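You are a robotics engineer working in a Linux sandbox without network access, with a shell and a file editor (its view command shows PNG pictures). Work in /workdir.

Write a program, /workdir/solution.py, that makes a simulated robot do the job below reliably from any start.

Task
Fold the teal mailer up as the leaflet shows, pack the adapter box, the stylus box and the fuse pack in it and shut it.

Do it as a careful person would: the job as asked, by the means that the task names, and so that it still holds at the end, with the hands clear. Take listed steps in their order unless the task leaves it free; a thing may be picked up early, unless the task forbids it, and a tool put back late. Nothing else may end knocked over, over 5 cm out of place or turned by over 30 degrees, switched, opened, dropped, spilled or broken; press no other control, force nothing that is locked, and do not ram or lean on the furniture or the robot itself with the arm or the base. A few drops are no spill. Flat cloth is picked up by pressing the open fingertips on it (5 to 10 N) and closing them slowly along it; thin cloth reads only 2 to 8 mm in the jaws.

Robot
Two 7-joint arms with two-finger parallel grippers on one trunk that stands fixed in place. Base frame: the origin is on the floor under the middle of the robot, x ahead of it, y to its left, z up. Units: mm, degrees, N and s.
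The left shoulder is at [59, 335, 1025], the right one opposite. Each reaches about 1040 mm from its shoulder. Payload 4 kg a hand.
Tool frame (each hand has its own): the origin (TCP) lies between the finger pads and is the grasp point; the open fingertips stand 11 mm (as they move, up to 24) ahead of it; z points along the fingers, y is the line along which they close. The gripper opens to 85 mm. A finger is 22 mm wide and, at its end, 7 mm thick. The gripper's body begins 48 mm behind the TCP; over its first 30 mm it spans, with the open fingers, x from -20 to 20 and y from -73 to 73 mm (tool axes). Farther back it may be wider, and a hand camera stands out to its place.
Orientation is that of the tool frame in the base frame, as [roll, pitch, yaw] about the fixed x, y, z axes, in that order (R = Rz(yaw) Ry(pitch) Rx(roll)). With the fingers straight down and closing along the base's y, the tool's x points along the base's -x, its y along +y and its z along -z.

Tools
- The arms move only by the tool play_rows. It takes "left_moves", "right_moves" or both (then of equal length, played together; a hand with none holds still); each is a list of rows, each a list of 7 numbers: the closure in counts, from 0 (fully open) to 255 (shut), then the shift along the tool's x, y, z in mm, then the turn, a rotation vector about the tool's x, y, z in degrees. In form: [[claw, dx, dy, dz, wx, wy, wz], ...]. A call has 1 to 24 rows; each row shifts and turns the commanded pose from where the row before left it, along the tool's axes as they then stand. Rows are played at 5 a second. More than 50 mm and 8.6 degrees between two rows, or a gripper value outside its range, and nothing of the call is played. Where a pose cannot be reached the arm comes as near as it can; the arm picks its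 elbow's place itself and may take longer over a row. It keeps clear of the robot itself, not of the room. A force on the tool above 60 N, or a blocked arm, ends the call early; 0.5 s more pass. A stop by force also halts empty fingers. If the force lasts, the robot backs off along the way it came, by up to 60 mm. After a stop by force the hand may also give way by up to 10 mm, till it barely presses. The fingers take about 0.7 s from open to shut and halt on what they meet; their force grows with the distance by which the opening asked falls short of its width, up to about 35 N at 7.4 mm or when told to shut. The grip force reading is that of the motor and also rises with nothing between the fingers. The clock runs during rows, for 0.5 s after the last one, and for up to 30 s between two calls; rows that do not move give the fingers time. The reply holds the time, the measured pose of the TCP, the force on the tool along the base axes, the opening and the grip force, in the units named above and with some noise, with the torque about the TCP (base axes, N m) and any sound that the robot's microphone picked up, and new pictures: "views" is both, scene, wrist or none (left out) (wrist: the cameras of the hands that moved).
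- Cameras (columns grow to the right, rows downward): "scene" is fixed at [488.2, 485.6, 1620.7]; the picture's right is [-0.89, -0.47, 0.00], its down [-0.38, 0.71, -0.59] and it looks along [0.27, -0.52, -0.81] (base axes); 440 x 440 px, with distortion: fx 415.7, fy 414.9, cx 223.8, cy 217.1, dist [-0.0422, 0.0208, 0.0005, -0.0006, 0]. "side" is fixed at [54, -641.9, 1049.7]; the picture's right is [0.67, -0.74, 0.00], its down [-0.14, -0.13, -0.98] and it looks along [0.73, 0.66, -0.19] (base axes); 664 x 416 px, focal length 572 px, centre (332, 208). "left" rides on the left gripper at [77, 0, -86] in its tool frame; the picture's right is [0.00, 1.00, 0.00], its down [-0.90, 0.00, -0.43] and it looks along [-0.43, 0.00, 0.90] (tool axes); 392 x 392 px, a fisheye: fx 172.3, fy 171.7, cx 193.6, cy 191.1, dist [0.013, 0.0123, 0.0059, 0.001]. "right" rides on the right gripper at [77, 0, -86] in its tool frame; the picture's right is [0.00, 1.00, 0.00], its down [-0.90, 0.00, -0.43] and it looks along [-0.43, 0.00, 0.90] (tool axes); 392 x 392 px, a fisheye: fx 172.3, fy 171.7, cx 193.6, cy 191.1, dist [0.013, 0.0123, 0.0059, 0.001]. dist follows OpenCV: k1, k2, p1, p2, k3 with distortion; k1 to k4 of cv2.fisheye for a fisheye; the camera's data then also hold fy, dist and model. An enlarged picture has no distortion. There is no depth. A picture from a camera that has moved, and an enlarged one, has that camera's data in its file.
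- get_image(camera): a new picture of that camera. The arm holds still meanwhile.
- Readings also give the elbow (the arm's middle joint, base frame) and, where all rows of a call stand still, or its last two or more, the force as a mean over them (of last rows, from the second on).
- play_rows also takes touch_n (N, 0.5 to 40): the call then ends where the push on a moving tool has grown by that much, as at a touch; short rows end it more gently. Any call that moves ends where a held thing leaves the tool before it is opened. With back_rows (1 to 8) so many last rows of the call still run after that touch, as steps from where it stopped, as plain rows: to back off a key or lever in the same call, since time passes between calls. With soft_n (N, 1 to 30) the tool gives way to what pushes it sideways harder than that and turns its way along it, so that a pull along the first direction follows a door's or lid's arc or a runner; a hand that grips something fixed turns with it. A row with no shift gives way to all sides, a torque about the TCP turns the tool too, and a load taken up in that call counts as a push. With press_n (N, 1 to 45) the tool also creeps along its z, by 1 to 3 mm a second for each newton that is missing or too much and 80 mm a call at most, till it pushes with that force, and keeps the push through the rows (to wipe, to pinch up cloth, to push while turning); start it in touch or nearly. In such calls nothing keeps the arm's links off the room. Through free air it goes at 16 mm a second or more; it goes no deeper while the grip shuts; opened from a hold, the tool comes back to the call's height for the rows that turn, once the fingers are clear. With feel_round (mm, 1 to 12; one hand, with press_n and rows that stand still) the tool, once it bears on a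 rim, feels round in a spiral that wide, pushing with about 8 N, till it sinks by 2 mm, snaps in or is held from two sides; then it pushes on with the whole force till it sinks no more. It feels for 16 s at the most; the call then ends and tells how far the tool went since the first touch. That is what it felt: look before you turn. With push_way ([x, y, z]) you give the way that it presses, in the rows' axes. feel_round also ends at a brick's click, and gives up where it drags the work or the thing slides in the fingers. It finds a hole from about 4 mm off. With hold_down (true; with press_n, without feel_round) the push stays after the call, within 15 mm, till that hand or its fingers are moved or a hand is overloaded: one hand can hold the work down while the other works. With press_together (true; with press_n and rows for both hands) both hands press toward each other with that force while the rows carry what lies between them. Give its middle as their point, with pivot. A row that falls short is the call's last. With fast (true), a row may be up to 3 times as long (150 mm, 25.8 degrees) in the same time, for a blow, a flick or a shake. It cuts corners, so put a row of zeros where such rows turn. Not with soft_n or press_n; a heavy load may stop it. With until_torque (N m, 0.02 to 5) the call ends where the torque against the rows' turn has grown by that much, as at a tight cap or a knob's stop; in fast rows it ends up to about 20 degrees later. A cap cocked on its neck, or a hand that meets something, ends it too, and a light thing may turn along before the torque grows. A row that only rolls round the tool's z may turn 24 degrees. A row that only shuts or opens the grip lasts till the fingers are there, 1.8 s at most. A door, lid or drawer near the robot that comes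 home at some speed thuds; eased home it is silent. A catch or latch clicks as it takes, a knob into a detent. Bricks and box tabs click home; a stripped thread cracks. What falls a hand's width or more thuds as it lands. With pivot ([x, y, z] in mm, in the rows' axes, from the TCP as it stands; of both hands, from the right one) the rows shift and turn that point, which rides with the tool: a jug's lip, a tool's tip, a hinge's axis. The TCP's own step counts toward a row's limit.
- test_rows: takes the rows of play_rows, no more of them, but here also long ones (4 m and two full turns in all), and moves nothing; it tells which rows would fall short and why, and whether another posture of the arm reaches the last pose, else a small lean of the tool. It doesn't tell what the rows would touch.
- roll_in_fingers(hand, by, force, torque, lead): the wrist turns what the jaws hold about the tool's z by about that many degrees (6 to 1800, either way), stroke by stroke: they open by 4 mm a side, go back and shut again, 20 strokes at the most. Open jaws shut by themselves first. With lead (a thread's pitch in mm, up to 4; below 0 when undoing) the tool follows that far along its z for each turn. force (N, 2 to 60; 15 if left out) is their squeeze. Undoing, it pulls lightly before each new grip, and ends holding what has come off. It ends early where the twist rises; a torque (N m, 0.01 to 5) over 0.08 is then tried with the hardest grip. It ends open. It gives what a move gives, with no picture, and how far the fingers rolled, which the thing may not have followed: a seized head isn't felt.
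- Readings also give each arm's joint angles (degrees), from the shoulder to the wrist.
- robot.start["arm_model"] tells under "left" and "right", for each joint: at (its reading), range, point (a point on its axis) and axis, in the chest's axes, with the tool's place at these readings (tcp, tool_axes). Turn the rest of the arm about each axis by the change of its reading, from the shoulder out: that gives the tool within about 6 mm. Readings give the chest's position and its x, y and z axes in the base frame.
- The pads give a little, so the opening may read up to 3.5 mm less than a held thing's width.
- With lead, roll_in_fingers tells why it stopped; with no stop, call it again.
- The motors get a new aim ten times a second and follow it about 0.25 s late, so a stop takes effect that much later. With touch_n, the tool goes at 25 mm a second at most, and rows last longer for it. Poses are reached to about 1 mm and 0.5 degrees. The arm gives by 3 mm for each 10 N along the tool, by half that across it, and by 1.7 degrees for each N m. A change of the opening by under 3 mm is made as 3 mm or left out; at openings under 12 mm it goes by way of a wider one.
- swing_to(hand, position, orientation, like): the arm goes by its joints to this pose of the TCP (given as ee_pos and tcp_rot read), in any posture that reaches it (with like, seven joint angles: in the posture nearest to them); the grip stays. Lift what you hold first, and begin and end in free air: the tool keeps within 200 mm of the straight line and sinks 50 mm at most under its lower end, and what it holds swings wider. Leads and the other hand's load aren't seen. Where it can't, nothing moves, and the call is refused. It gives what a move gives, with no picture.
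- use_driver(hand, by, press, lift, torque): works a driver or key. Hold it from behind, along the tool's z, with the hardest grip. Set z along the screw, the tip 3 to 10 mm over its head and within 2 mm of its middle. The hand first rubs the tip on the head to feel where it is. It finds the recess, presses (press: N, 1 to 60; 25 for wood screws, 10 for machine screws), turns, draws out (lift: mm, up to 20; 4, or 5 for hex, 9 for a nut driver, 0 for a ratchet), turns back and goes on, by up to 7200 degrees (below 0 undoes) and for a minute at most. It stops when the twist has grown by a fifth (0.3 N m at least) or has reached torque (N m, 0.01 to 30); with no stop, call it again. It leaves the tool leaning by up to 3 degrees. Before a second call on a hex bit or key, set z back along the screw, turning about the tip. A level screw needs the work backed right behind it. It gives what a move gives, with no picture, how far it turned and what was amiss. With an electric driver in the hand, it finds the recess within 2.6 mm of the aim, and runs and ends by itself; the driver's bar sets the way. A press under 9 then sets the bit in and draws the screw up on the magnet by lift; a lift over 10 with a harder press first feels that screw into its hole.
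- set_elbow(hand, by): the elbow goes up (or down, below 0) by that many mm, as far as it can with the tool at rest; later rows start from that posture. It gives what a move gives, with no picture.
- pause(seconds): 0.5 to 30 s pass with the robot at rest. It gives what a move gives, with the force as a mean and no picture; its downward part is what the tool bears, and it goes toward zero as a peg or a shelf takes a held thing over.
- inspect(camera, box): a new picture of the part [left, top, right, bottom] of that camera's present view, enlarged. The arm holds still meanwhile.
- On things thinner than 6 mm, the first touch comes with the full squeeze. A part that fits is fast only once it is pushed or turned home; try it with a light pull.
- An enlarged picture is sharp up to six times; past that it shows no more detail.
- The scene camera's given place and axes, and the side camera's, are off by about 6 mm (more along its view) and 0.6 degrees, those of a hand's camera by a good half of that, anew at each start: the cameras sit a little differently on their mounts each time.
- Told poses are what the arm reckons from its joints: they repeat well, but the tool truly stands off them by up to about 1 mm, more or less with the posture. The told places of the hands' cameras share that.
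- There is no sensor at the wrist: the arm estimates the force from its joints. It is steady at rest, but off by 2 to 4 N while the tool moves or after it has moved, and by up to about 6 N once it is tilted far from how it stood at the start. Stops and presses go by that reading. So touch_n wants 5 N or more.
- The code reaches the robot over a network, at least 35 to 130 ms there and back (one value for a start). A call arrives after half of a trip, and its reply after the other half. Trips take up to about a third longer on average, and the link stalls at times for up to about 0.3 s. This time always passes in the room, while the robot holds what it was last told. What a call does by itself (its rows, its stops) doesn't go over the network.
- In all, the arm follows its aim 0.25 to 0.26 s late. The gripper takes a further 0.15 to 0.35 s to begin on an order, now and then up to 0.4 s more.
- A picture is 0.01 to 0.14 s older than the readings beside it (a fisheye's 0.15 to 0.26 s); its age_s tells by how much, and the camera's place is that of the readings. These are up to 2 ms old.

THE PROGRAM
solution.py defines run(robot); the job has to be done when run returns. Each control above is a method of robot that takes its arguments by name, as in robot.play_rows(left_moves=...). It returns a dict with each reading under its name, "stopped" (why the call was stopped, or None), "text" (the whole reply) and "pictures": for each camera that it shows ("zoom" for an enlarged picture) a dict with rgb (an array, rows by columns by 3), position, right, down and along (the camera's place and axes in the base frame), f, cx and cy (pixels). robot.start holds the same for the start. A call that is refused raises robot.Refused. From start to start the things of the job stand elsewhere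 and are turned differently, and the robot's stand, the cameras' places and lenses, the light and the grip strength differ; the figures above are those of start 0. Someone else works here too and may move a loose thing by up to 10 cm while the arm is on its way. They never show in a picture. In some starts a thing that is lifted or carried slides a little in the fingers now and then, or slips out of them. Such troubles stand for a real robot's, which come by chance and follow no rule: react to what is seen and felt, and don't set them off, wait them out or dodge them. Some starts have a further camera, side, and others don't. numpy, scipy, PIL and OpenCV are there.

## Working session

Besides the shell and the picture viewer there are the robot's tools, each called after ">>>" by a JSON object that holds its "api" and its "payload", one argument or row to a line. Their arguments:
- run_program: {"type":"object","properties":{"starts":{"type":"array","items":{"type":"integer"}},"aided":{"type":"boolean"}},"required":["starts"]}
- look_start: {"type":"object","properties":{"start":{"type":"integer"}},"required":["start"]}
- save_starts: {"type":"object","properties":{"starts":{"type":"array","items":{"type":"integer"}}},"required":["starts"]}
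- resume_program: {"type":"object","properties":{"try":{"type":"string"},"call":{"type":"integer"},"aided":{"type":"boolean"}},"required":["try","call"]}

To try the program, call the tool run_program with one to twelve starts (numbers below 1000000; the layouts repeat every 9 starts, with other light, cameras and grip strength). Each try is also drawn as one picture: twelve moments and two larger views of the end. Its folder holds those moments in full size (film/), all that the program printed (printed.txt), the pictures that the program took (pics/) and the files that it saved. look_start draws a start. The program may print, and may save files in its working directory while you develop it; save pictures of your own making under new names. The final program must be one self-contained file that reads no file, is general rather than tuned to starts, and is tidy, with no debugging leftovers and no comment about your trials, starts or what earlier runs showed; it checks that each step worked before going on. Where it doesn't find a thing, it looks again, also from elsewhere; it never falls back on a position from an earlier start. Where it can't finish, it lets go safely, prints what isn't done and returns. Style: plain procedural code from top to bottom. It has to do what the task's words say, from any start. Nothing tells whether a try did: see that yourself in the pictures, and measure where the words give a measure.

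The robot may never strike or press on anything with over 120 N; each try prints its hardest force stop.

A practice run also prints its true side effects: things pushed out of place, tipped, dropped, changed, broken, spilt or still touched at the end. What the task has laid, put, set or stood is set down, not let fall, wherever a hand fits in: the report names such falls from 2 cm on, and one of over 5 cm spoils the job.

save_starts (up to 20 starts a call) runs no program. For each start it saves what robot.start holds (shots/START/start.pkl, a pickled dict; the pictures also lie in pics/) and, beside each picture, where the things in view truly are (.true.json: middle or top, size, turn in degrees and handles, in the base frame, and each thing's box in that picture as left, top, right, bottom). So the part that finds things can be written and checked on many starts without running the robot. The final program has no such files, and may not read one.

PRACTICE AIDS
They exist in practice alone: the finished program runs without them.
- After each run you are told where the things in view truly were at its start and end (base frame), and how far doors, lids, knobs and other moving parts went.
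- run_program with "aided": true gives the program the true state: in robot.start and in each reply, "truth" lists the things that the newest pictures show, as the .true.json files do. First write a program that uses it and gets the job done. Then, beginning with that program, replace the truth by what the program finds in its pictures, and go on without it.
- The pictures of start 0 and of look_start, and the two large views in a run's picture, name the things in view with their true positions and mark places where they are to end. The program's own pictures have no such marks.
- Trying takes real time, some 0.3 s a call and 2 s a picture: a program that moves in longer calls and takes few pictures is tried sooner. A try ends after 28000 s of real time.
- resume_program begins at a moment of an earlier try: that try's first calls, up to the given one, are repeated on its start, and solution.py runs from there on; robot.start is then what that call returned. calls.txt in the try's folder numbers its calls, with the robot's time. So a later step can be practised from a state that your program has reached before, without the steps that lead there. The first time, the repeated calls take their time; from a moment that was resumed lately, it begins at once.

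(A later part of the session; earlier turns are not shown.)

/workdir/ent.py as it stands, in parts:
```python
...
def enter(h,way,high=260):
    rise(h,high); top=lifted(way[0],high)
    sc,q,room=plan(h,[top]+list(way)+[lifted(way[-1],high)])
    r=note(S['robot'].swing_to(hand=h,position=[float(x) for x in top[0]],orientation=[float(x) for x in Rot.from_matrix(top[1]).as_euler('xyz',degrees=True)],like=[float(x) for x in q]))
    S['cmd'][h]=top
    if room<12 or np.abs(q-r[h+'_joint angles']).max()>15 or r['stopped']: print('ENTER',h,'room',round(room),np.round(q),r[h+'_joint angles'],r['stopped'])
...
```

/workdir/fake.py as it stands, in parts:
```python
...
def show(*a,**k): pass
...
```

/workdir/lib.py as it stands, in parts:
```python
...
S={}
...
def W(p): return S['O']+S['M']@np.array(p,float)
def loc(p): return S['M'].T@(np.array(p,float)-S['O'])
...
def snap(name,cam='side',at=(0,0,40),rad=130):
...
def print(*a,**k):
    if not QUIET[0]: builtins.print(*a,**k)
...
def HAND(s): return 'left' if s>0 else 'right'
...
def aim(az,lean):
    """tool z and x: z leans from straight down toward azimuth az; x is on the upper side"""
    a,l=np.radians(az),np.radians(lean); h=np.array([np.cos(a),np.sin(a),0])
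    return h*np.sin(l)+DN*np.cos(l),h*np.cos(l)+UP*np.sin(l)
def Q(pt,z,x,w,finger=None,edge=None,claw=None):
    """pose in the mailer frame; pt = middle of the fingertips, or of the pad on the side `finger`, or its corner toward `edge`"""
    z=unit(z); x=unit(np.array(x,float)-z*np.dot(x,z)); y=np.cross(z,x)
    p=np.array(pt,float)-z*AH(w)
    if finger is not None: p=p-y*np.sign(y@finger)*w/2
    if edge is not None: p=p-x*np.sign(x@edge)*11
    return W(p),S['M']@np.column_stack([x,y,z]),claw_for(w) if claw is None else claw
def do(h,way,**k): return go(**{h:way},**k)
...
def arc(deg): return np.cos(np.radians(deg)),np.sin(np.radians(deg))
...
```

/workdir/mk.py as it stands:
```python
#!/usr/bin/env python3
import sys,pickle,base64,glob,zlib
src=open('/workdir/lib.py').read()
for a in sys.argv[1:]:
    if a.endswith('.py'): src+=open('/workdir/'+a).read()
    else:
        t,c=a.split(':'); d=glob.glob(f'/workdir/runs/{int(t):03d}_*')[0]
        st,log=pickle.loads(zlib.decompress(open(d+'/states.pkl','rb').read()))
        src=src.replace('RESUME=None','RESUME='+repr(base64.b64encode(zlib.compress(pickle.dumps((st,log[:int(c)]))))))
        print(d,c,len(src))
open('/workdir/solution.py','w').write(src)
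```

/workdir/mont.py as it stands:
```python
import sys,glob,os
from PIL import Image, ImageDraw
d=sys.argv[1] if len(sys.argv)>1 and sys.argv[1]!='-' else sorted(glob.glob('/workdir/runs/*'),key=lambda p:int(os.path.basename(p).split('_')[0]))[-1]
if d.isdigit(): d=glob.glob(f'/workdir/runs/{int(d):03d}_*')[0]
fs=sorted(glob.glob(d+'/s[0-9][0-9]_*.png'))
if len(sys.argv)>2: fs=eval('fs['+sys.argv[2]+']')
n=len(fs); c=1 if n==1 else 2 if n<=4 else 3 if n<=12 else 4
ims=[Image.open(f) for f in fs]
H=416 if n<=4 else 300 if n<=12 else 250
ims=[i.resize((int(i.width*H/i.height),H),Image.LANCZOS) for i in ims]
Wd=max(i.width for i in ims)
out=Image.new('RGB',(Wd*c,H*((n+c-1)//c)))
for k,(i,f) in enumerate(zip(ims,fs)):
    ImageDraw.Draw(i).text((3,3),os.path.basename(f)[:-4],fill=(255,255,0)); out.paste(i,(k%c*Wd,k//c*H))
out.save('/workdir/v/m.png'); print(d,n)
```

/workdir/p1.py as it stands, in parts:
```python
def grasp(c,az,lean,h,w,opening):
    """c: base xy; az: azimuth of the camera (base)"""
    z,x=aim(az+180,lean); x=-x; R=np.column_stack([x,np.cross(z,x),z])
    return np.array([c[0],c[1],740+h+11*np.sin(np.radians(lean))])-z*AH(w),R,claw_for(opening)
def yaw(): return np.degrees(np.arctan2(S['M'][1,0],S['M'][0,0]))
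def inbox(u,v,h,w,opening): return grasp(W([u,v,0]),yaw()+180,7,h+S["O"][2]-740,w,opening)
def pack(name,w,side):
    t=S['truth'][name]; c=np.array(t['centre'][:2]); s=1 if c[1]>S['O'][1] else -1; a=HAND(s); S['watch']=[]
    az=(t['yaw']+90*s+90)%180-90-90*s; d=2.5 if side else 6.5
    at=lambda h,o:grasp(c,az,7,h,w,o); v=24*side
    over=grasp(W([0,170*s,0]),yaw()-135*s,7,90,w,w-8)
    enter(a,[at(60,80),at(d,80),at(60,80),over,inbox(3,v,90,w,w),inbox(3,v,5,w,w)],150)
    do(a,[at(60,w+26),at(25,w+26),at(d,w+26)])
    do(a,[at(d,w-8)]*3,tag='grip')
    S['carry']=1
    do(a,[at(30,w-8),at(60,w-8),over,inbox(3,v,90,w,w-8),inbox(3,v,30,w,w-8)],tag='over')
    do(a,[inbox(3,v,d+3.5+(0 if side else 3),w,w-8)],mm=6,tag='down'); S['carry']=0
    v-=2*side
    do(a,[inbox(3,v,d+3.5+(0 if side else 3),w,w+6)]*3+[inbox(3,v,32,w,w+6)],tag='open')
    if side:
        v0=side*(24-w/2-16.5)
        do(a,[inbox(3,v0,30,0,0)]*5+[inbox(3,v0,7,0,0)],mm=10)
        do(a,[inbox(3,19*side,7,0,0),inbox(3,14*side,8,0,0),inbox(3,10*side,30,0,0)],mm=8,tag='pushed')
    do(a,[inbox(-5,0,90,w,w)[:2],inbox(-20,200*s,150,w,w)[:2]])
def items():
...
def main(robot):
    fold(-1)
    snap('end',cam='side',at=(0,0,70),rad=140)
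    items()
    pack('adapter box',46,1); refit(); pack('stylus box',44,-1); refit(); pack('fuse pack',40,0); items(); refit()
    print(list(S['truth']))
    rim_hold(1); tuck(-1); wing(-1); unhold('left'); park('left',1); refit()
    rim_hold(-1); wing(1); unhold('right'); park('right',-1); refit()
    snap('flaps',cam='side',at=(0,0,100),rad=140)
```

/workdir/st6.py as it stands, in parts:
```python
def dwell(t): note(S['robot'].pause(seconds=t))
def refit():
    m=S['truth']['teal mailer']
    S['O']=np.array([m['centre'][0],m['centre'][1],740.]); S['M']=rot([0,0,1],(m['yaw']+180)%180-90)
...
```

>>> {"api": "resume_program", "payload": {
  "try": "050_start4",
  "call": 141,
  "aided": true
}}

```text
start 4: the program crashed; ended at 445 s after 29 calls; force stops 0; side effects: stylus box was dropped, not set down; stylus box was let fall 8 cm into its place; picture: runs/051_start4/film.png
truly, at the start (base frame, mm): teal mailer middle [612.0, 42.0, 741.0], turned -80.0 degrees; adapter box middle [686.0, 264.0, 748.0], turned -105.0 degrees; teal mailer inside top [616.0, 43.0, 743.0], turned -80.0 degrees; stylus box middle [774.0, 272.0, 748.0], turned -94.0 degrees; fuse pack middle [736.0, -339.0, 748.0], turned -124.0 degrees; teal mailer right front ear middle [550.0, -82.0, 741.0], turned to -0.0 degrees (shut 90.0, open 0.0); teal mailer right wall top middle [639.0, -115.0, 741.0], turned to -0.0 degrees (shut 90.0, open 0.0); teal mailer left inner wall middle [579.0, 233.0, 741.0], turned to -0.0 degrees (shut 90.0, open 0.0); teal mailer right outer wall middle [633.0, -81.0, 741.0], turned to -0.0 degrees (shut 90.0, open 0.0); teal mailer left front ear middle [512.0, 139.0, 741.0], turned to -0.0 degrees (shut 90.0, open 0.0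); teal mailer right inner wall middle [645.0, -149.0, 741.0], turned to -0.0 degrees (shut 90.0, open 0.0); teal mailer left wall top middle [585.0, 200.0, 741.0], turned to -0.0 degrees (shut 90.0, open 0.0); teal mailer left outer wall middle [591.0, 166.0, 741.0], turned to -0.0 degrees (shut 90.0, open 0.0); teal mailer front wall middle [530.0, 28.0, 741.0], turned to 0.0 degrees (shut 90.0, open 0.0); teal mailer right back ear middle [711.0, -55.0, 741.0], turned to 0.0 degrees (shut 90.0, open 0.0); teal mailer left back ear middle [673.0, 167.0, 741.0], turned to 0.0 degrees (shut 90.0, open 0.0)
truly, at the end (base frame, mm): teal mailer middle [623.0, -220.0, 741.0], turned -10.0 degrees; adapter box middle [583.0, 103.0, 748.0], turned -178.0 degrees; teal mailer inside top [624.0, -216.0, 743.0], turned -10.0 degrees; stylus box middle [531.0, -84.0, 748.0], turned -144.0 degrees; fuse pack middle [609.0, -220.0, 751.0], turned 73.0 degrees; teal mailer right lid wing middle [736.0, -187.0, 854.0], turned to -3.4 degrees (shut 90.0, open 0.0); teal mailer right wall top middle [712.0, -236.0, 805.0], turned to 85.4 degrees (shut 90.0, open 0.0); teal mailer tuck flap middle [632.0, -169.0, 932.0], turned to -1.4 degrees (shut 90.0, open 0.0); teal mailer right front ear middle [707.0, -264.0, 771.0], turned to 89.5 degrees (shut 90.0, open 0.0); teal mailer right outer wall middle [715.0, -237.0, 773.0], turned to 89.6 degrees (shut 90.0, open 0.0); teal mailer right inner wall middle [708.0, -236.0, 774.0], turned to 93.9 degrees (shut 90.0, open 0.0); teal mailer left lid wing middle [529.0, -152.0, 854.0], turned to 1.5 degrees (shut 90.0, open 0.0); teal mailer right back ear middle [717.0, -208.0, 771.0], turned to 89.5 degrees (shut 90.0, open 0.0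); teal mailer lid middle [632.0, -170.0, 854.0], turned to -0.7 degrees (shut 90.0, open 0.0); teal mailer front wall middle [614.0, -271.0, 773.0], turned to 90.6 degrees (shut 90.0, open 0.0); teal mailer back wall middle [632.0, -170.0, 773.0], turned to 90.4 degrees (shut 90.0, open 0.0)
truly, parts that move: teal mailer right front ear turns from 90 (shut) to 0 (open) degrees: -0 at the start, -24.5 to 164.7 on the way, 89.5 at the end; teal mailer right wall top turns from 90 (shut) to 0 (open) degrees: -0 at the start, -0.1 to 87.2 on the way, 85.4 at the end; teal mailer left inner wall turns from 90 (shut) to 0 (open) degrees: -0 at the start, -0 to 135.8 on the way, 91.2 at the end; teal mailer right outer wall turns from 90 (shut) to 0 (open) degrees: -0 at the start, -0.2 to 90.5 on the way, 89.6 at the end; teal mailer left front ear turns from 90 (shut) to 0 (open) degrees: -0 at the start, -24.5 to 166.9 on the way, 89.5 at the end; teal mailer right inner wall turns from 90 (shut) to 0 (open) degrees: -0 at the start, -0 to 137.1 on the way, 93.9 at the end; teal mailer left wall top turns from 90 (shut) to 0 (open) degrees: -0 at the start, -0 to 90.6 on the way, 88.1 at the end; teal mailer left outer wall turns from 90 (shut) to 0 (open) degrees: -0 at the start, -0.2 to 90.4 on the way, 89.6 at the end
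0 mm and 1.0 degrees)'] [[24.9, 56.0, -42.8, 67.2, 43.9, 67.4, 82.8]]
SHORT ['left hand out of reach, approached as far as the arm canrow 1 (row 1: the arm would meet the other arm; short by 8.0 mm and 1.0 degrees)'] [[24.9, 56.0, -42.8, 67.1, 43.9, 67.4, 82.8]]
#159 [pushed] 414s l 3,7,112 e 0,0,0 F 1,15,4 w0 <left hand out of reach, approached as far as the arm can=row 1 (row 1: the arm would meet the other arm; short by 8.0 mm and 1.0 degrees)> |  | 25,-152,3 y73 t2
SHORT ['left hand out of reach, approached as far as the arm canrow 1 (row 1: the arm would meet the other arm; short by 13.0 mm and 7.0 degrees)'] [[24.9, 56.0, -42.8, 67.1, 43.9, 67.4, 82.8]]
#163 [grip] 430s r -70,-159,31 e 0,-1,0 F 1,0,2 w40 |  | 8,-14,1 y80 t0
#165 [over] 437s r 0,-1,54 e 0,-1,0 F 1,1,-1 w40 |  | 8,-14,1 y80 t0
#166 [down] 439s r 1,-1,36 e 0,-1,0 F 0,1,-1 w40 |  | 8,-14,1 y80 t0
#167 [open] 440s r 0,-1,56 e 0,-1,0 F 0,1,0 w46 |  | 8,-14,1 y80 t0
SHORT ['right hand out of reach, approached as far as the arm canrow 7 (row 7: joint 4 at its end (1 is at the shoulder); short by 12.0 mm and 0.0 degrees)'] [[-1.8, 74.8, -62.7, 4.7, -125.1, -100.2, 69.3]]
[('teal', array([  7.5, -14.4,   1. ]), -10.0, 0), ('adap', array([304.7, 118.3,   8. ]), -178.0, 0), ('styl', array([110.7, 113.3,   8. ]), -144.0, 0), ('fuse', array([ 3.5, -1. , 11. ]), 73.0, 0)]
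['teal mailer', 'adapter box', 'inside', 'stylus box', 'fuse pack', 'right front ear', 'right wall top', 'left inner wall', 'right outer wall', 'left front ear', 'right inner wall', 'left wall top', 'left outer wall', 'front wall', 'right back ear', 'left back ear', 'left lid wing', 'back wall', 'lid', 'right lid wing', 'tuck flap']
calls 170 real 103
Traceback (most recent call last):
  File "solution.py", line 199, in run
    try: main(px)
         ~~~~^^^^
  File "solution.py", line 523, in main
    rim_hold(1); tuck(-1); wing(-1); unhold('left'); park('left',1); refit()
    ~~~~~~~~^^^
  File "solution.py", line 443, in rim_hold
    h=HAND(s); enter(h,[rimpose(55*s,85),rimpose(55*s,65)])
               ~~~~~^^^^^^^^^^^^^^^^^^^^^^^^^^^^^^^^^^^^^^^
  File "solution.py", line 323, in enter
    sc,q,room=plan(h,[top]+list(way)+[lifted(way[-1],high)])
    ^^^^^^^^^
TypeError: cannot unpack non-iterable NoneType object
```

```bash
cd /workdir; cut -c1-260 runs/051_start4/printed.txt | head -16
```

```text
  angles end {'back wall': 89, 'front wall': 90, 'left back ear': 89, 'left front ear': 89, 'left inner wall': 91, 'left outer wall': 90, 'left wall top': 89, 'lid': -1, 'right back ear': 89, 'right front ear': 89, 'right inner wall': 93, 'right lid wing': -4,
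[('teal', array([0., 0., 1.]), -88.0, 0), ('adap', array([113.2, 205.2,   8. ]), -105.0, 0), ('styl', array([201.4, 209.1,   8. ]), -94.0, 0), ('fuse', array([ 142.1, -400.2,    8. ]), -124.0, 0)]
#145 [grip] 383s l 113,202,26 e 0,0,0 F -2,1,0 w46 |  | 0,0,1 y2 t0
#146 [over] 387s l 1,23,53 e 1,-1,0 F 0,1,-1 w46 |  | -49,-135,1 y17 t0
#147 [down] 388s l 0,24,29 e -1,0,0 F -1,1,2 w46 |  | -51,-138,1 y20 t0
#148 [open] 390s l 0,22,55 e 0,0,0 F -1,1,1 w52 |  | -51,-138,1 y20 t0
#150 [pushed] 395s l 0,10,56 e 0,0,1 F -1,2,0 w0 |  | -58,-145,1 y22 t0
#154 [grip] 406s l 364,242,26 e 0,0,0 F -1,0,1 w44 |  | 0,0,1 y22 t0
SHORT ['left hand out of reach, approached as far as the arm canrow 17 (row 17: the arm would meet the other arm; short by 27.0 mm and 6.0 degrees)'] [[25.0, 56.0, -42.8, 66.8, 43.8, 67.8, 83.0]]
#155 [over] 410s l 3,7,113 e 0,0,0 F -1,16,1 w44 <left hand out of reach, approached as far as the arm can=row 17 (row 17: the arm would meet the other arm; short by 27.0 mm and 6.0 degrees)> |  | 22,-152,3 y71 t2
SHORT ['left hand out of reach, approached as far as the arm canrow 1 (row 1: the arm would meet the other arm; short by 5.0 mm and 0.0 degrees)'] [[25.0, 56.0, -42.8, 66.9, 43.8, 67.7, 82.9]]
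#156 [down] 411s l 3,7,113 e 0,0,0 F -1,16,2 w44 <left hand out of reach, approached as far as the arm can=row 1 (row 1: the arm would meet the other arm; short by 5.0 mm and 0.0 degrees)> |  | 22,-152,3 y71 t2
SHORT ['left hand out of reach, approached as far as the arm canrow 1 (row 1: the arm would meet the other arm; short by 44.0 mm and 3.0 degrees)'] [[25.0, 56.0, -42.8, 67.0, 43.9, 67.6, 82.9]]
#157 [open] 412s l 3,7,113 e 0,0,0 F 0,15,2 w50 <left hand out of reach, approached as far as the arm can=row 1 (row 1: the arm would meet the other arm; short by 44.0 mm and 3.0 degrees)> |  | 25,-152,3 y73 t2
SHORT ['left hand out of reach, approached as far as the arm canrow 1 (row 1: the arm would meet the other arm; short by 8.0 mm and 1.0 degrees)'] [[24.9, 56.0, -42.8, 67.2, 43.9, 67.4, 82.8]]
SHORT ['left hand out of reach, approached as far as the arm canrow 1 (row 1: the arm would meet the other arm; short by 8.0 mm and 1.0 degrees)'] [[24.9, 56.0, -42.8, 67.1, 43.9, 67.4, 82.8]]
```

```bash
cd /workdir; python3 - <<'E'
s=open('/workdir/p1.py').read()
s=s.replace("az=(t['yaw']+90*s+90)%180-90-90*s;","az=(t['yaw']-90*s+90)%180-90+90*s;")
s=s.replace("""    over=grasp(W([0,170*s,0]),yaw()-135*s,7,90,w,w-8)
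    enter(a,[at(60,80),at(d,80),at(60,80),over,""","""    q=loc([*c,740]); via=lambda u,v,az,h:grasp(W([u,v*s,0]),az,7,h,w,w-8)
    over=[via(q[0],max(250,s*q[1]),az,30),via(-10,250,yaw(),30),via(-10,250,yaw()-90*s,30),via(-10,170,yaw()-160*s,85)]
    enter(a,[at(60,80),at(d,80),*over,""")
s=s.replace("at(30,w-8),at(60,w-8),over,inbox(3,v,90,w,w-8)","at(30,w-8),*over,inbox(3,v,85,w,w-8)")
s=s.replace("inbox(-20,200*s,150,w,w)[:2]","inbox(-20,260*s,150,w,w)[:2]")
s=s.replace("    print(list(S['truth']))\n","")
open('/workdir/p1.py','w').write(s)
E
./mk.py poses.py ent.py st6.py p1.py 50:141
```

```text
/workdir/runs/050_start4 141 2341586
```

>>> {"api": "resume_program", "payload": {
  "try": "050_start4",
  "call": 141,
  "aided": true
}}

```text
start 4: the program ran to its end; ended at 572 s after 68 calls; force stops 0; side effects: none; picture: runs/052_start4/film.png
truly, at the start (base frame, mm): teal mailer middle [612.0, 42.0, 741.0], turned -80.0 degrees; adapter box middle [686.0, 264.0, 748.0], turned -105.0 degrees; teal mailer inside top [616.0, 43.0, 743.0], turned -80.0 degrees; stylus box middle [774.0, 272.0, 748.0], turned -94.0 degrees; fuse pack middle [736.0, -339.0, 748.0], turned -124.0 degrees; teal mailer right front ear middle [550.0, -82.0, 741.0], turned to -0.0 degrees (shut 90.0, open 0.0); teal mailer right wall top middle [639.0, -115.0, 741.0], turned to -0.0 degrees (shut 90.0, open 0.0); teal mailer left inner wall middle [579.0, 233.0, 741.0], turned to -0.0 degrees (shut 90.0, open 0.0); teal mailer right outer wall middle [633.0, -81.0, 741.0], turned to -0.0 degrees (shut 90.0, open 0.0); teal mailer left front ear middle [512.0, 139.0, 741.0], turned to -0.0 degrees (shut 90.0, open 0.0); teal mailer right inner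 wall middle [645.0, -149.0, 741.0], turned to -0.0 degrees (shut 90.0, open 0.0); teal mailer left wall top middle [585.0, 200.0, 741.0], turned to -0.0 degrees (shut 90.0, open 0.0); teal mailer left outer wall middle [591.0, 166.0, 741.0], turned to -0.0 degrees (shut 90.0, open 0.0); teal mailer front wall middle [530.0, 28.0, 741.0], turned to 0.0 degrees (shut 90.0, open 0.0); teal mailer right back ear middle [711.0, -55.0, 741.0], turned to 0.0 degrees (shut 90.0, open 0.0); teal mailer left back ear middle [673.0, 167.0, 741.0], turned to 0.0 degrees (shut 90.0, open 0.0)
truly, at the end (base frame, mm): teal mailer middle [584.0, 57.0, 741.0], turned -87.0 degrees; adapter box middle [585.0, 110.0, 751.0], turned 1.0 degrees; teal mailer inside top [588.0, 57.0, 743.0], turned -87.0 degrees; stylus box middle [591.0, 3.0, 751.0], turned 6.0 degrees; fuse pack middle [587.0, 57.0, 751.0], turned -177.0 degrees; teal mailer left lid wing middle [610.0, 144.0, 855.0], turned to 80.6 degrees (shut 90.0, open 0.0); teal mailer left wall top middle [579.0, 147.0, 805.0], turned to 88.5 degrees (shut 90.0, open 0.0); teal mailer right lid wing middle [620.0, -28.0, 855.0], turned to 79.5 degrees (shut 90.0, open 0.0); teal mailer left outer wall middle [578.0, 150.0, 773.0], turned to 89.6 degrees (shut 90.0, open 0.0); teal mailer left back ear middle [608.0, 148.0, 772.0], turned to 89.4 degrees (shut 90.0, open 0.0); teal mailer left inner wall middle [579.0, 143.0, 774.0], turned to 90.8 degrees (shut 90.0, open 0.0); teal mailer right wall top middle [589.0, -33.0, 805.0], turned to 85.9 degrees (shut 90.0, open 0.0); teal mailer right outer wall middle [589.0, -37.0, 773.0], turned to 89.6 degrees (shut 90.0, open 0.0); teal mailer right inner wall middle [589.0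, -30.0, 774.0], turned to 93.4 degrees (shut 90.0, open 0.0); teal mailer tuck flap middle [613.0, 58.0, 915.0], turned to 68.9 degrees (shut 90.0, open 0.0); teal mailer lid middle [638.0, 60.0, 854.0], turned to -1.4 degrees (shut 90.0, open 0.0)
truly, parts that move: teal mailer right front ear turns from 90 (shut) to 0 (open) degrees: -0 at the start, -0 to -0 on the way, -0 at the end; teal mailer right wall top turns from 90 (shut) to 0 (open) degrees: -0 at the start, -0 to 86.1 on the way, 85.9 at the end; teal mailer left inner wall turns from 90 (shut) to 0 (open) degrees: -0 at the start, -0 to 90.8 on the way, 90.8 at the end; teal mailer right outer wall turns from 90 (shut) to 0 (open) degrees: -0 at the start, -0 to 89.6 on the way, 89.6 at the end; teal mailer left front ear turns from 90 (shut) to 0 (open) degrees: -0 at the start, -0 to 89.5 on the way, 89.5 at the end; teal mailer right inner wall turns from 90 (shut) to 0 (open) degrees: -0 at the start, -0 to 93.4 on the way, 93.4 at the end; teal mailer left wall top turns from 90 (shut) to 0 (open) degrees: -0 at the start, -0 to 88.7 on the way, 88.5 at the end; teal mailer left outer wall turns from 90 (shut) to 0 (open) degrees: -0 at the start, -0 to 89.6 on the way, 89.6 at the end
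 F -1,0,0 w44 |  | 0,0,1 y2 t0
#157 [over] 438s l 0,-24,53 e 0,0,0 F -1,0,0 w44 |  | 0,0,1 y2 t0
#158 [down] 439s l 0,-24,29 e 0,0,0 F -1,1,1 w44 |  | 0,0,1 y2 t0
#159 [open] 440s l 1,-22,56 e 1,0,0 F -3,0,1 w50 |  | 0,0,1 y2 t0
#161 [pushed] 446s l 0,-10,56 e 0,0,1 F -1,-1,1 w0 |  | 0,0,1 y2 t0
#165 [grip] 459s r 141,-403,30 e 0,0,0 F 0,1,-1 w40 |  | 0,0,1 y2 t0
#167 [over] 469s r 1,0,54 e 0,0,1 F 1,1,0 w40 |  | 0,0,1 y2 t0
#168 [down] 470s r 0,0,37 e 0,0,0 F 0,0,-2 w40 |  | 0,0,1 y2 t0
#169 [open] 472s r 0,0,56 e 0,0,0 F -1,1,-2 w46 |  | 0,0,1 y2 t0
[('teal', array([0., 0., 1.]), -88.0, 0), ('adap', array([ 4.8, 52.9, 11. ]), 0.0, 0), ('styl', array([  4.1, -54.2,  11. ]), 4.0, 0), ('fuse', array([ 3. , -0.1, 11. ]), -178.0, 0)]
#176 [hold] 484s l -55,54,86 e 1,-1,-1 F -5,2,20 w42 |  | 0,0,1 y2 t0
#180 [pinch] 500s r 55,-81,206 e 0,-1,0 F 0,-1,2 w3 | 1.3 -0.8 89.4 -3.6 | 1,-1,2 y2 t0
#181 [64] 502s r 13,-80,183 e 0,0,1 F -1,-1,3 w3 | 60.2 3.5 89.4 -3.5 | 2,1,1 y3 t0
#182 [124] 504s r 16,-80,140 e 0,0,0 F 1,-1,3 w3 | 120.9 3.3 89.4 -3.5 | 3,1,1 y3 t0
  angles tuck {'back wall': 89, 'front wall': 91, 'left back ear': 89, 'left front ear': 90, 'left inner wall': 91, 'left outer wall': 90, 'left wall top': 89, 'lid': 3, 'right back ear': 89, 'right front ear': 89, 'right inner wall': 93, 'right lid wing': -4, 'right outer wall': 90, 'right wall top': 86, 'tuck flap': 121} base [3.  0.9 1. ] -87.0 0
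#185 [rest] 511s r 11,-203,176 e 0,1,0 F 1,0,2 w26 | 69.1 1.5 90.1 -3.5 | 3,1,1 y3 t0
#188 [48] 526s r 30,-138,130 e 0,-1,0 F 2,0,1 w0 | 42.3 1.5 90.1 69.1 | 3,0,2 y3 t1
#189 [148] 529s r 21,-73,130 e 0,0,0 F -1,-2,2 w0 | 139.3 -1.0 90.1 69.1 | 3,0,1 y3 t0
#191 [rest] 536s r 10,-223,158 e 0,0,-1 F 0,1,2 w0 | 79.6 -1.1 89.7 69.1 | 3,0,1 y3 t0
#199 [hold] 549s r -55,-54,85 e 1,1,-2 F -5,-4,19 w42 | 79.6 -1.1 89.7 69.1 | 0,0,1 y3 t0
#202 [48] 557s l 29,138,130 e -1,0,0 F 3,0,0 w0 | 36.0 5.9 89.8 69.1 | 0,1,2 y3 t0
#203 [148] 560s l 20,74,131 e 0,0,0 F -1,-1,2 w0 | 141.5 -1.5 89.8 68.9 | 1,1,1 y3 t0
#205 [rest] 568s l 11,222,159 e 1,-1,0 F 0,-1,2 w0 | 80.6 -1.4 89.5 68.9 | 1,1,1 y3 t0
  angles flaps {'back wall': 90, 'front wall': 91, 'left back ear': 89, 'left front ear': 90, 'left inner wall': 91, 'left lid wing': 81, 'left outer wall': 90, 'left wall top': 88, 'lid': -1, 'right back ear': 89, 'right front ear': 89, 'right inner wall': 93, 'right lid wing': 80, 'right outer wall': 90, 'right wall top': 86, 'tuck flap': 69} base [0. 0. 1.] -87.0 0
calls 209 real 261
```

```bash
cd /workdir
python3 mont.py
```

```text
/workdir/runs/052_start4 2
```

View /workdir/v/m.png

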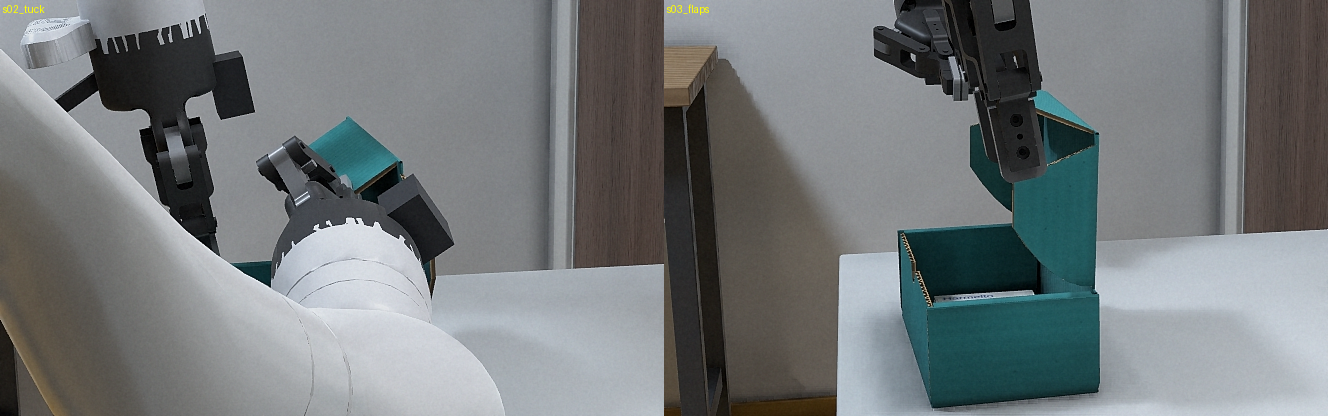

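```bash
cd /workdir; cat > c1.py <<'E'
def onlid(phi,r,off=1.5):
    c,sn=arc(phi); return np.array([51.5-r*sn+off*c,0,64.5+r*c+off*sn])
def lidpose(s,phi,r,lean,w=85,off=1.5):
    z,x=aim(0,lean); return Q(onlid(phi,r,off),z,s*V,w,finger=U)
def clamp(s,phi,th,r=62,d=38):
    c,sn=arc(phi+th); a=onlid(phi,r); b=onlid(phi,99.5,0)+np.array([-d*sn+1.5*c,0,d*c+1.5*sn]); e=a-b
    return lidpose(s,phi,r,np.degrees(np.arctan2(e[2],e[0])),np.linalg.norm(e))
def close(s):
    a=HAND(s); S['watch']=['lid','tuck flap','left lid wing','right lid wing','front wall']
    come=[lidpose(s,0,150,0,off=16),lidpose(s,0,85,0,off=14)]
    tip=[lidpose(s,p,r,l) for p,r,l in ((0,84,0),(8,82,0),(16,79,0),(24,76,0),(32,73,0),(40,70,0),(46,67,0),(50,65,0))]
    enter(a,come+tip+[clamp(s,50,110),clamp(s,62,110)])
    do(a,come+tip[:3],tag='16'); do(a,tip[3:5],tag='32'); do(a,tip[5:],tag='50')
    snap('50',at=(0,0,80),rad=120)
    do(a,[clamp(s,50,t) for t in (72,82,92,102,112,118) for k in range(2)],tag='clamp')
    do(a,[clamp(s,p,t) for p,t in ((53,118),(56,118),(59,116),(62,114))],tag='62')
    snap('62',at=(0,0,80),rad=120)
    do(a,[lidpose(s,62,62,15,70)]*3,tag='open')
    do(a,[lidpose(s,p,r,l,70) for p,r,l in ((68,64,8),(74,66,0),(80,68,-6),(86,70,-8))],tag='86')
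    do(a,[lidpose(s,90,70,-8,70)],mm=3,tag='90')
    do(a,[lidpose(s,93,70,-8,70)],mm=2,tag='93')
    snap('90',at=(0,0,80),rad=120)
    dwell(3)
    do(a,[lidpose(s,90,70,-8,70,off=60)],tag='off'); dwell(5); show('end',[a])
    snap('end',at=(0,0,80),rad=120)
_main=main
def main(robot):
    _main(robot); refit(); close(1)
E
./mk.py poses.py ent.py st6.py p1.py c1.py 52:209
```

```text
/workdir/runs/052_start4 209 3516739
```

>>> {"api": "resume_program", "payload": {
  "try": "052_start4",
  "call": 209,
  "aided": true
}}

```text
start 4: the program ran to its end; ended at 621 s after 19 calls; force stops 0; side effects: post box flap is still touched; picture: runs/053_start4/film.png
truly, at the start (base frame, mm): teal mailer middle [612.0, 42.0, 741.0], turned -80.0 degrees; adapter box middle [686.0, 264.0, 748.0], turned -105.0 degrees; teal mailer inside top [616.0, 43.0, 743.0], turned -80.0 degrees; stylus box middle [774.0, 272.0, 748.0], turned -94.0 degrees; fuse pack middle [736.0, -339.0, 748.0], turned -124.0 degrees; teal mailer right front ear middle [550.0, -82.0, 741.0], turned to -0.0 degrees (shut 90.0, open 0.0); teal mailer right wall top middle [639.0, -115.0, 741.0], turned to -0.0 degrees (shut 90.0, open 0.0); teal mailer left inner wall middle [579.0, 233.0, 741.0], turned to -0.0 degrees (shut 90.0, open 0.0); teal mailer right outer wall middle [633.0, -81.0, 741.0], turned to -0.0 degrees (shut 90.0, open 0.0); teal mailer left front ear middle [512.0, 139.0, 741.0], turned to -0.0 degrees (shut 90.0, open 0.0); teal mailer right inner wall middle [645.0, -149.0, 741.0], turned to -0.0 degrees (shut 90.0, open 0.0); teal mailer left wall top middle [585.0, 200.0, 741.0], turned to -0.0 degrees (shut 90.0, open 0.0); teal mailer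 left outer wall middle [591.0, 166.0, 741.0], turned to -0.0 degrees (shut 90.0, open 0.0); teal mailer front wall middle [530.0, 28.0, 741.0], turned to 0.0 degrees (shut 90.0, open 0.0); teal mailer right back ear middle [711.0, -55.0, 741.0], turned to 0.0 degrees (shut 90.0, open 0.0); teal mailer left back ear middle [673.0, 167.0, 741.0], turned to 0.0 degrees (shut 90.0, open 0.0)
truly, at the end (base frame, mm): teal mailer middle [516.0, 53.0, 741.0], turned -87.0 degrees; adapter box middle [519.0, 109.0, 751.0], turned 1.0 degrees; teal mailer inside top [520.0, 54.0, 743.0], turned -87.0 degrees; stylus box middle [524.0, 0.0, 751.0], turned 6.0 degrees; fuse pack middle [519.0, 54.0, 751.0], turned -178.0 degrees; teal mailer tuck flap middle [532.0, 54.0, 911.0], turned to 70.6 degrees (shut 90.0, open 0.0); teal mailer lid middle [563.0, 56.0, 854.0], turned to 4.2 degrees (shut 90.0, open 0.0); teal mailer left lid wing middle [535.0, 140.0, 852.0], turned to 81.3 degrees (shut 90.0, open 0.0); teal mailer right lid wing middle [545.0, -30.0, 852.0], turned to 81.4 degrees (shut 90.0, open 0.0); teal mailer back wall middle [567.0, 56.0, 773.0], turned to 90.4 degrees (shut 90.0, open 0.0); teal mailer left wall top middle [511.0, 144.0, 805.0], turned to 86.8 degrees (shut 90.0, open 0.0); teal mailer right wall top middle [521.0, -37.0, 805.0], turned to 84.2 degrees (shut 90.0, open 0.0); teal mailer front wall middle [465.0, 50.0, 773.0], turned to 90.5 degrees (shut 90.0, open 0.0); teal mailer left inner wall middle [511.0, 140.0, 774.0], turned to 92.5 degrees (shut 90.0, open 0.0); teal mailer right inner wall middle [521.0, -33.0, 775.0], turned to 95.1 degrees (shut 90.0, open 0.0); teal mailer left back ear middle [539.0, 145.0, 771.0], turned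 to 89.5 degrees (shut 90.0, open 0.0)
truly, parts that move: teal mailer right front ear turns from 90 (shut) to 0 (open) degrees: -0 at the start, -0 to -0 on the way, -0 at the end; teal mailer right wall top turns from 90 (shut) to 0 (open) degrees: -0 at the start, -0 to 86.1 on the way, 84.2 at the end; teal mailer left inner wall turns from 90 (shut) to 0 (open) degrees: -0 at the start, -0 to 92.5 on the way, 92.5 at the end; teal mailer right outer wall turns from 90 (shut) to 0 (open) degrees: -0 at the start, -0 to 89.6 on the way, 89.6 at the end; teal mailer left front ear turns from 90 (shut) to 0 (open) degrees: -0 at the start, -0 to 89.5 on the way, 89.5 at the end; teal mailer right inner wall turns from 90 (shut) to 0 (open) degrees: -0 at the start, -0 to 95.1 on the way, 95.1 at the end; teal mailer left wall top turns from 90 (shut) to 0 (open) degrees: -0 at the start, -0 to 88.7 on the way, 86.8 at the end; teal mailer left outer wall turns from 90 (shut) to 0 (open) degrees: -0 at the start, -0 to 89.6 on the way, 89.6 at the end
.6 81.5 81.5 90.7 | -15,-1,2 y3 t0
#213 [32] 598s l -28,0,137 e 0,0,-1 F 0,-1,0 w85 | 3.0 69.3 81.4 81.4 90.7 | -33,-1,1 y3 t0
#214 [50] 599s l -39,0,120 e 0,0,2 F -1,0,5 w85 | 8.1 76.8 81.4 81.4 90.6 | -41,-2,1 y3 t0
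  angles 50 {'back wall': 91, 'front wall': 91, 'left back ear': 89, 'left front ear': 90, 'left inner wall': 91, 'left lid wing': 81, 'left outer wall': 90, 'left wall top': 88, 'lid': 8, 'right back ear': 89, 'right front ear': 89, 'right inner wall': 94, 'right lid wing': 81, 'right outer wall': 90, 'right wall top': 86, 'tuck flap': 77} base [-41.2  -1.8   1. ] -87.0 0
#216 [clamp] 602s l -22,0,121 e 0,0,1 F -1,1,4 w72 | 6.8 89.7 81.4 81.4 90.6 | -42,-2,1 y3 t0
#217 [62] 604s l -30,-1,114 e 2,-1,10 F -2,4,20 w71 | 16.4 91.8 81.4 81.4 90.6 | -42,-2,1 y3 t0
  angles 62 {'back wall': 91, 'front wall': 91, 'left back ear': 90, 'left front ear': 90, 'left inner wall': 91, 'left lid wing': 81, 'left outer wall': 90, 'left wall top': 88, 'lid': 16, 'right back ear': 89, 'right front ear': 89, 'right inner wall': 94, 'right lid wing': 81, 'right outer wall': 90, 'right wall top': 85, 'tuck flap': 92} base [-42.2  -1.8   1. ] -87.0 0
#219 [open] 606s l -40,-1,107 e 1,-1,5 F -1,2,11 w74 | 19.9 92.7 81.4 81.4 90.6 | -42,-2,1 y3 t0
#221 [86] 608s l -40,-3,115 e 10,-3,23 F 2,2,35 w74 | 7.0 109.2 81.4 81.4 90.6 | -51,-3,1 y3 t0
#222 [90] 609s l -40,-3,115 e 10,-3,28 F 0,3,43 w74 | 7.4 110.5 81.4 81.4 90.6 | -51,-3,1 y3 t0
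#223 [93] 610s l -40,-3,114 e 11,-3,31 F -2,4,48 w74 | 8.0 111.2 81.4 81.4 90.6 | -51,-3,2 y3 t0
  angles 90 {'back wall': 91, 'front wall': 91, 'left back ear': 90, 'left front ear': 90, 'left inner wall': 92, 'left lid wing': 81, 'left outer wall': 90, 'left wall top': 87, 'lid': 8, 'right back ear': 89, 'right front ear': 89, 'right inner wall': 95, 'right lid wing': 81, 'right outer wall': 90, 'right wall top': 85, 'tuck flap': 111} base [-51.2  -3.3   2. ] -87.0 0
#226 [off] 616s l -50,1,145 e 1,1,0 F -1,0,1 w69 | 4.1 71.2 81.3 81.4 90.6 | -68,0,1 y3 t0
#227 [end] 621s l -50,1,146 e 1,1,0 F 0,0,2 w69 | 4.2 70.6 81.3 81.4 90.5 | -68,0,1 y3 t0
  angles end {'back wall': 90, 'front wall': 90, 'left back ear': 90, 'left front ear': 90, 'left inner wall': 92, 'left lid wing': 81, 'left outer wall': 90, 'left wall top': 87, 'lid': 4, 'right back ear': 89, 'right front ear': 89, 'right inner wall': 95, 'right lid wing': 81, 'right outer wall': 90, 'right wall top': 84, 'tuck flap': 71} base [-68.1  -0.4   1. ] -87.0 0
calls 228 real 90
```

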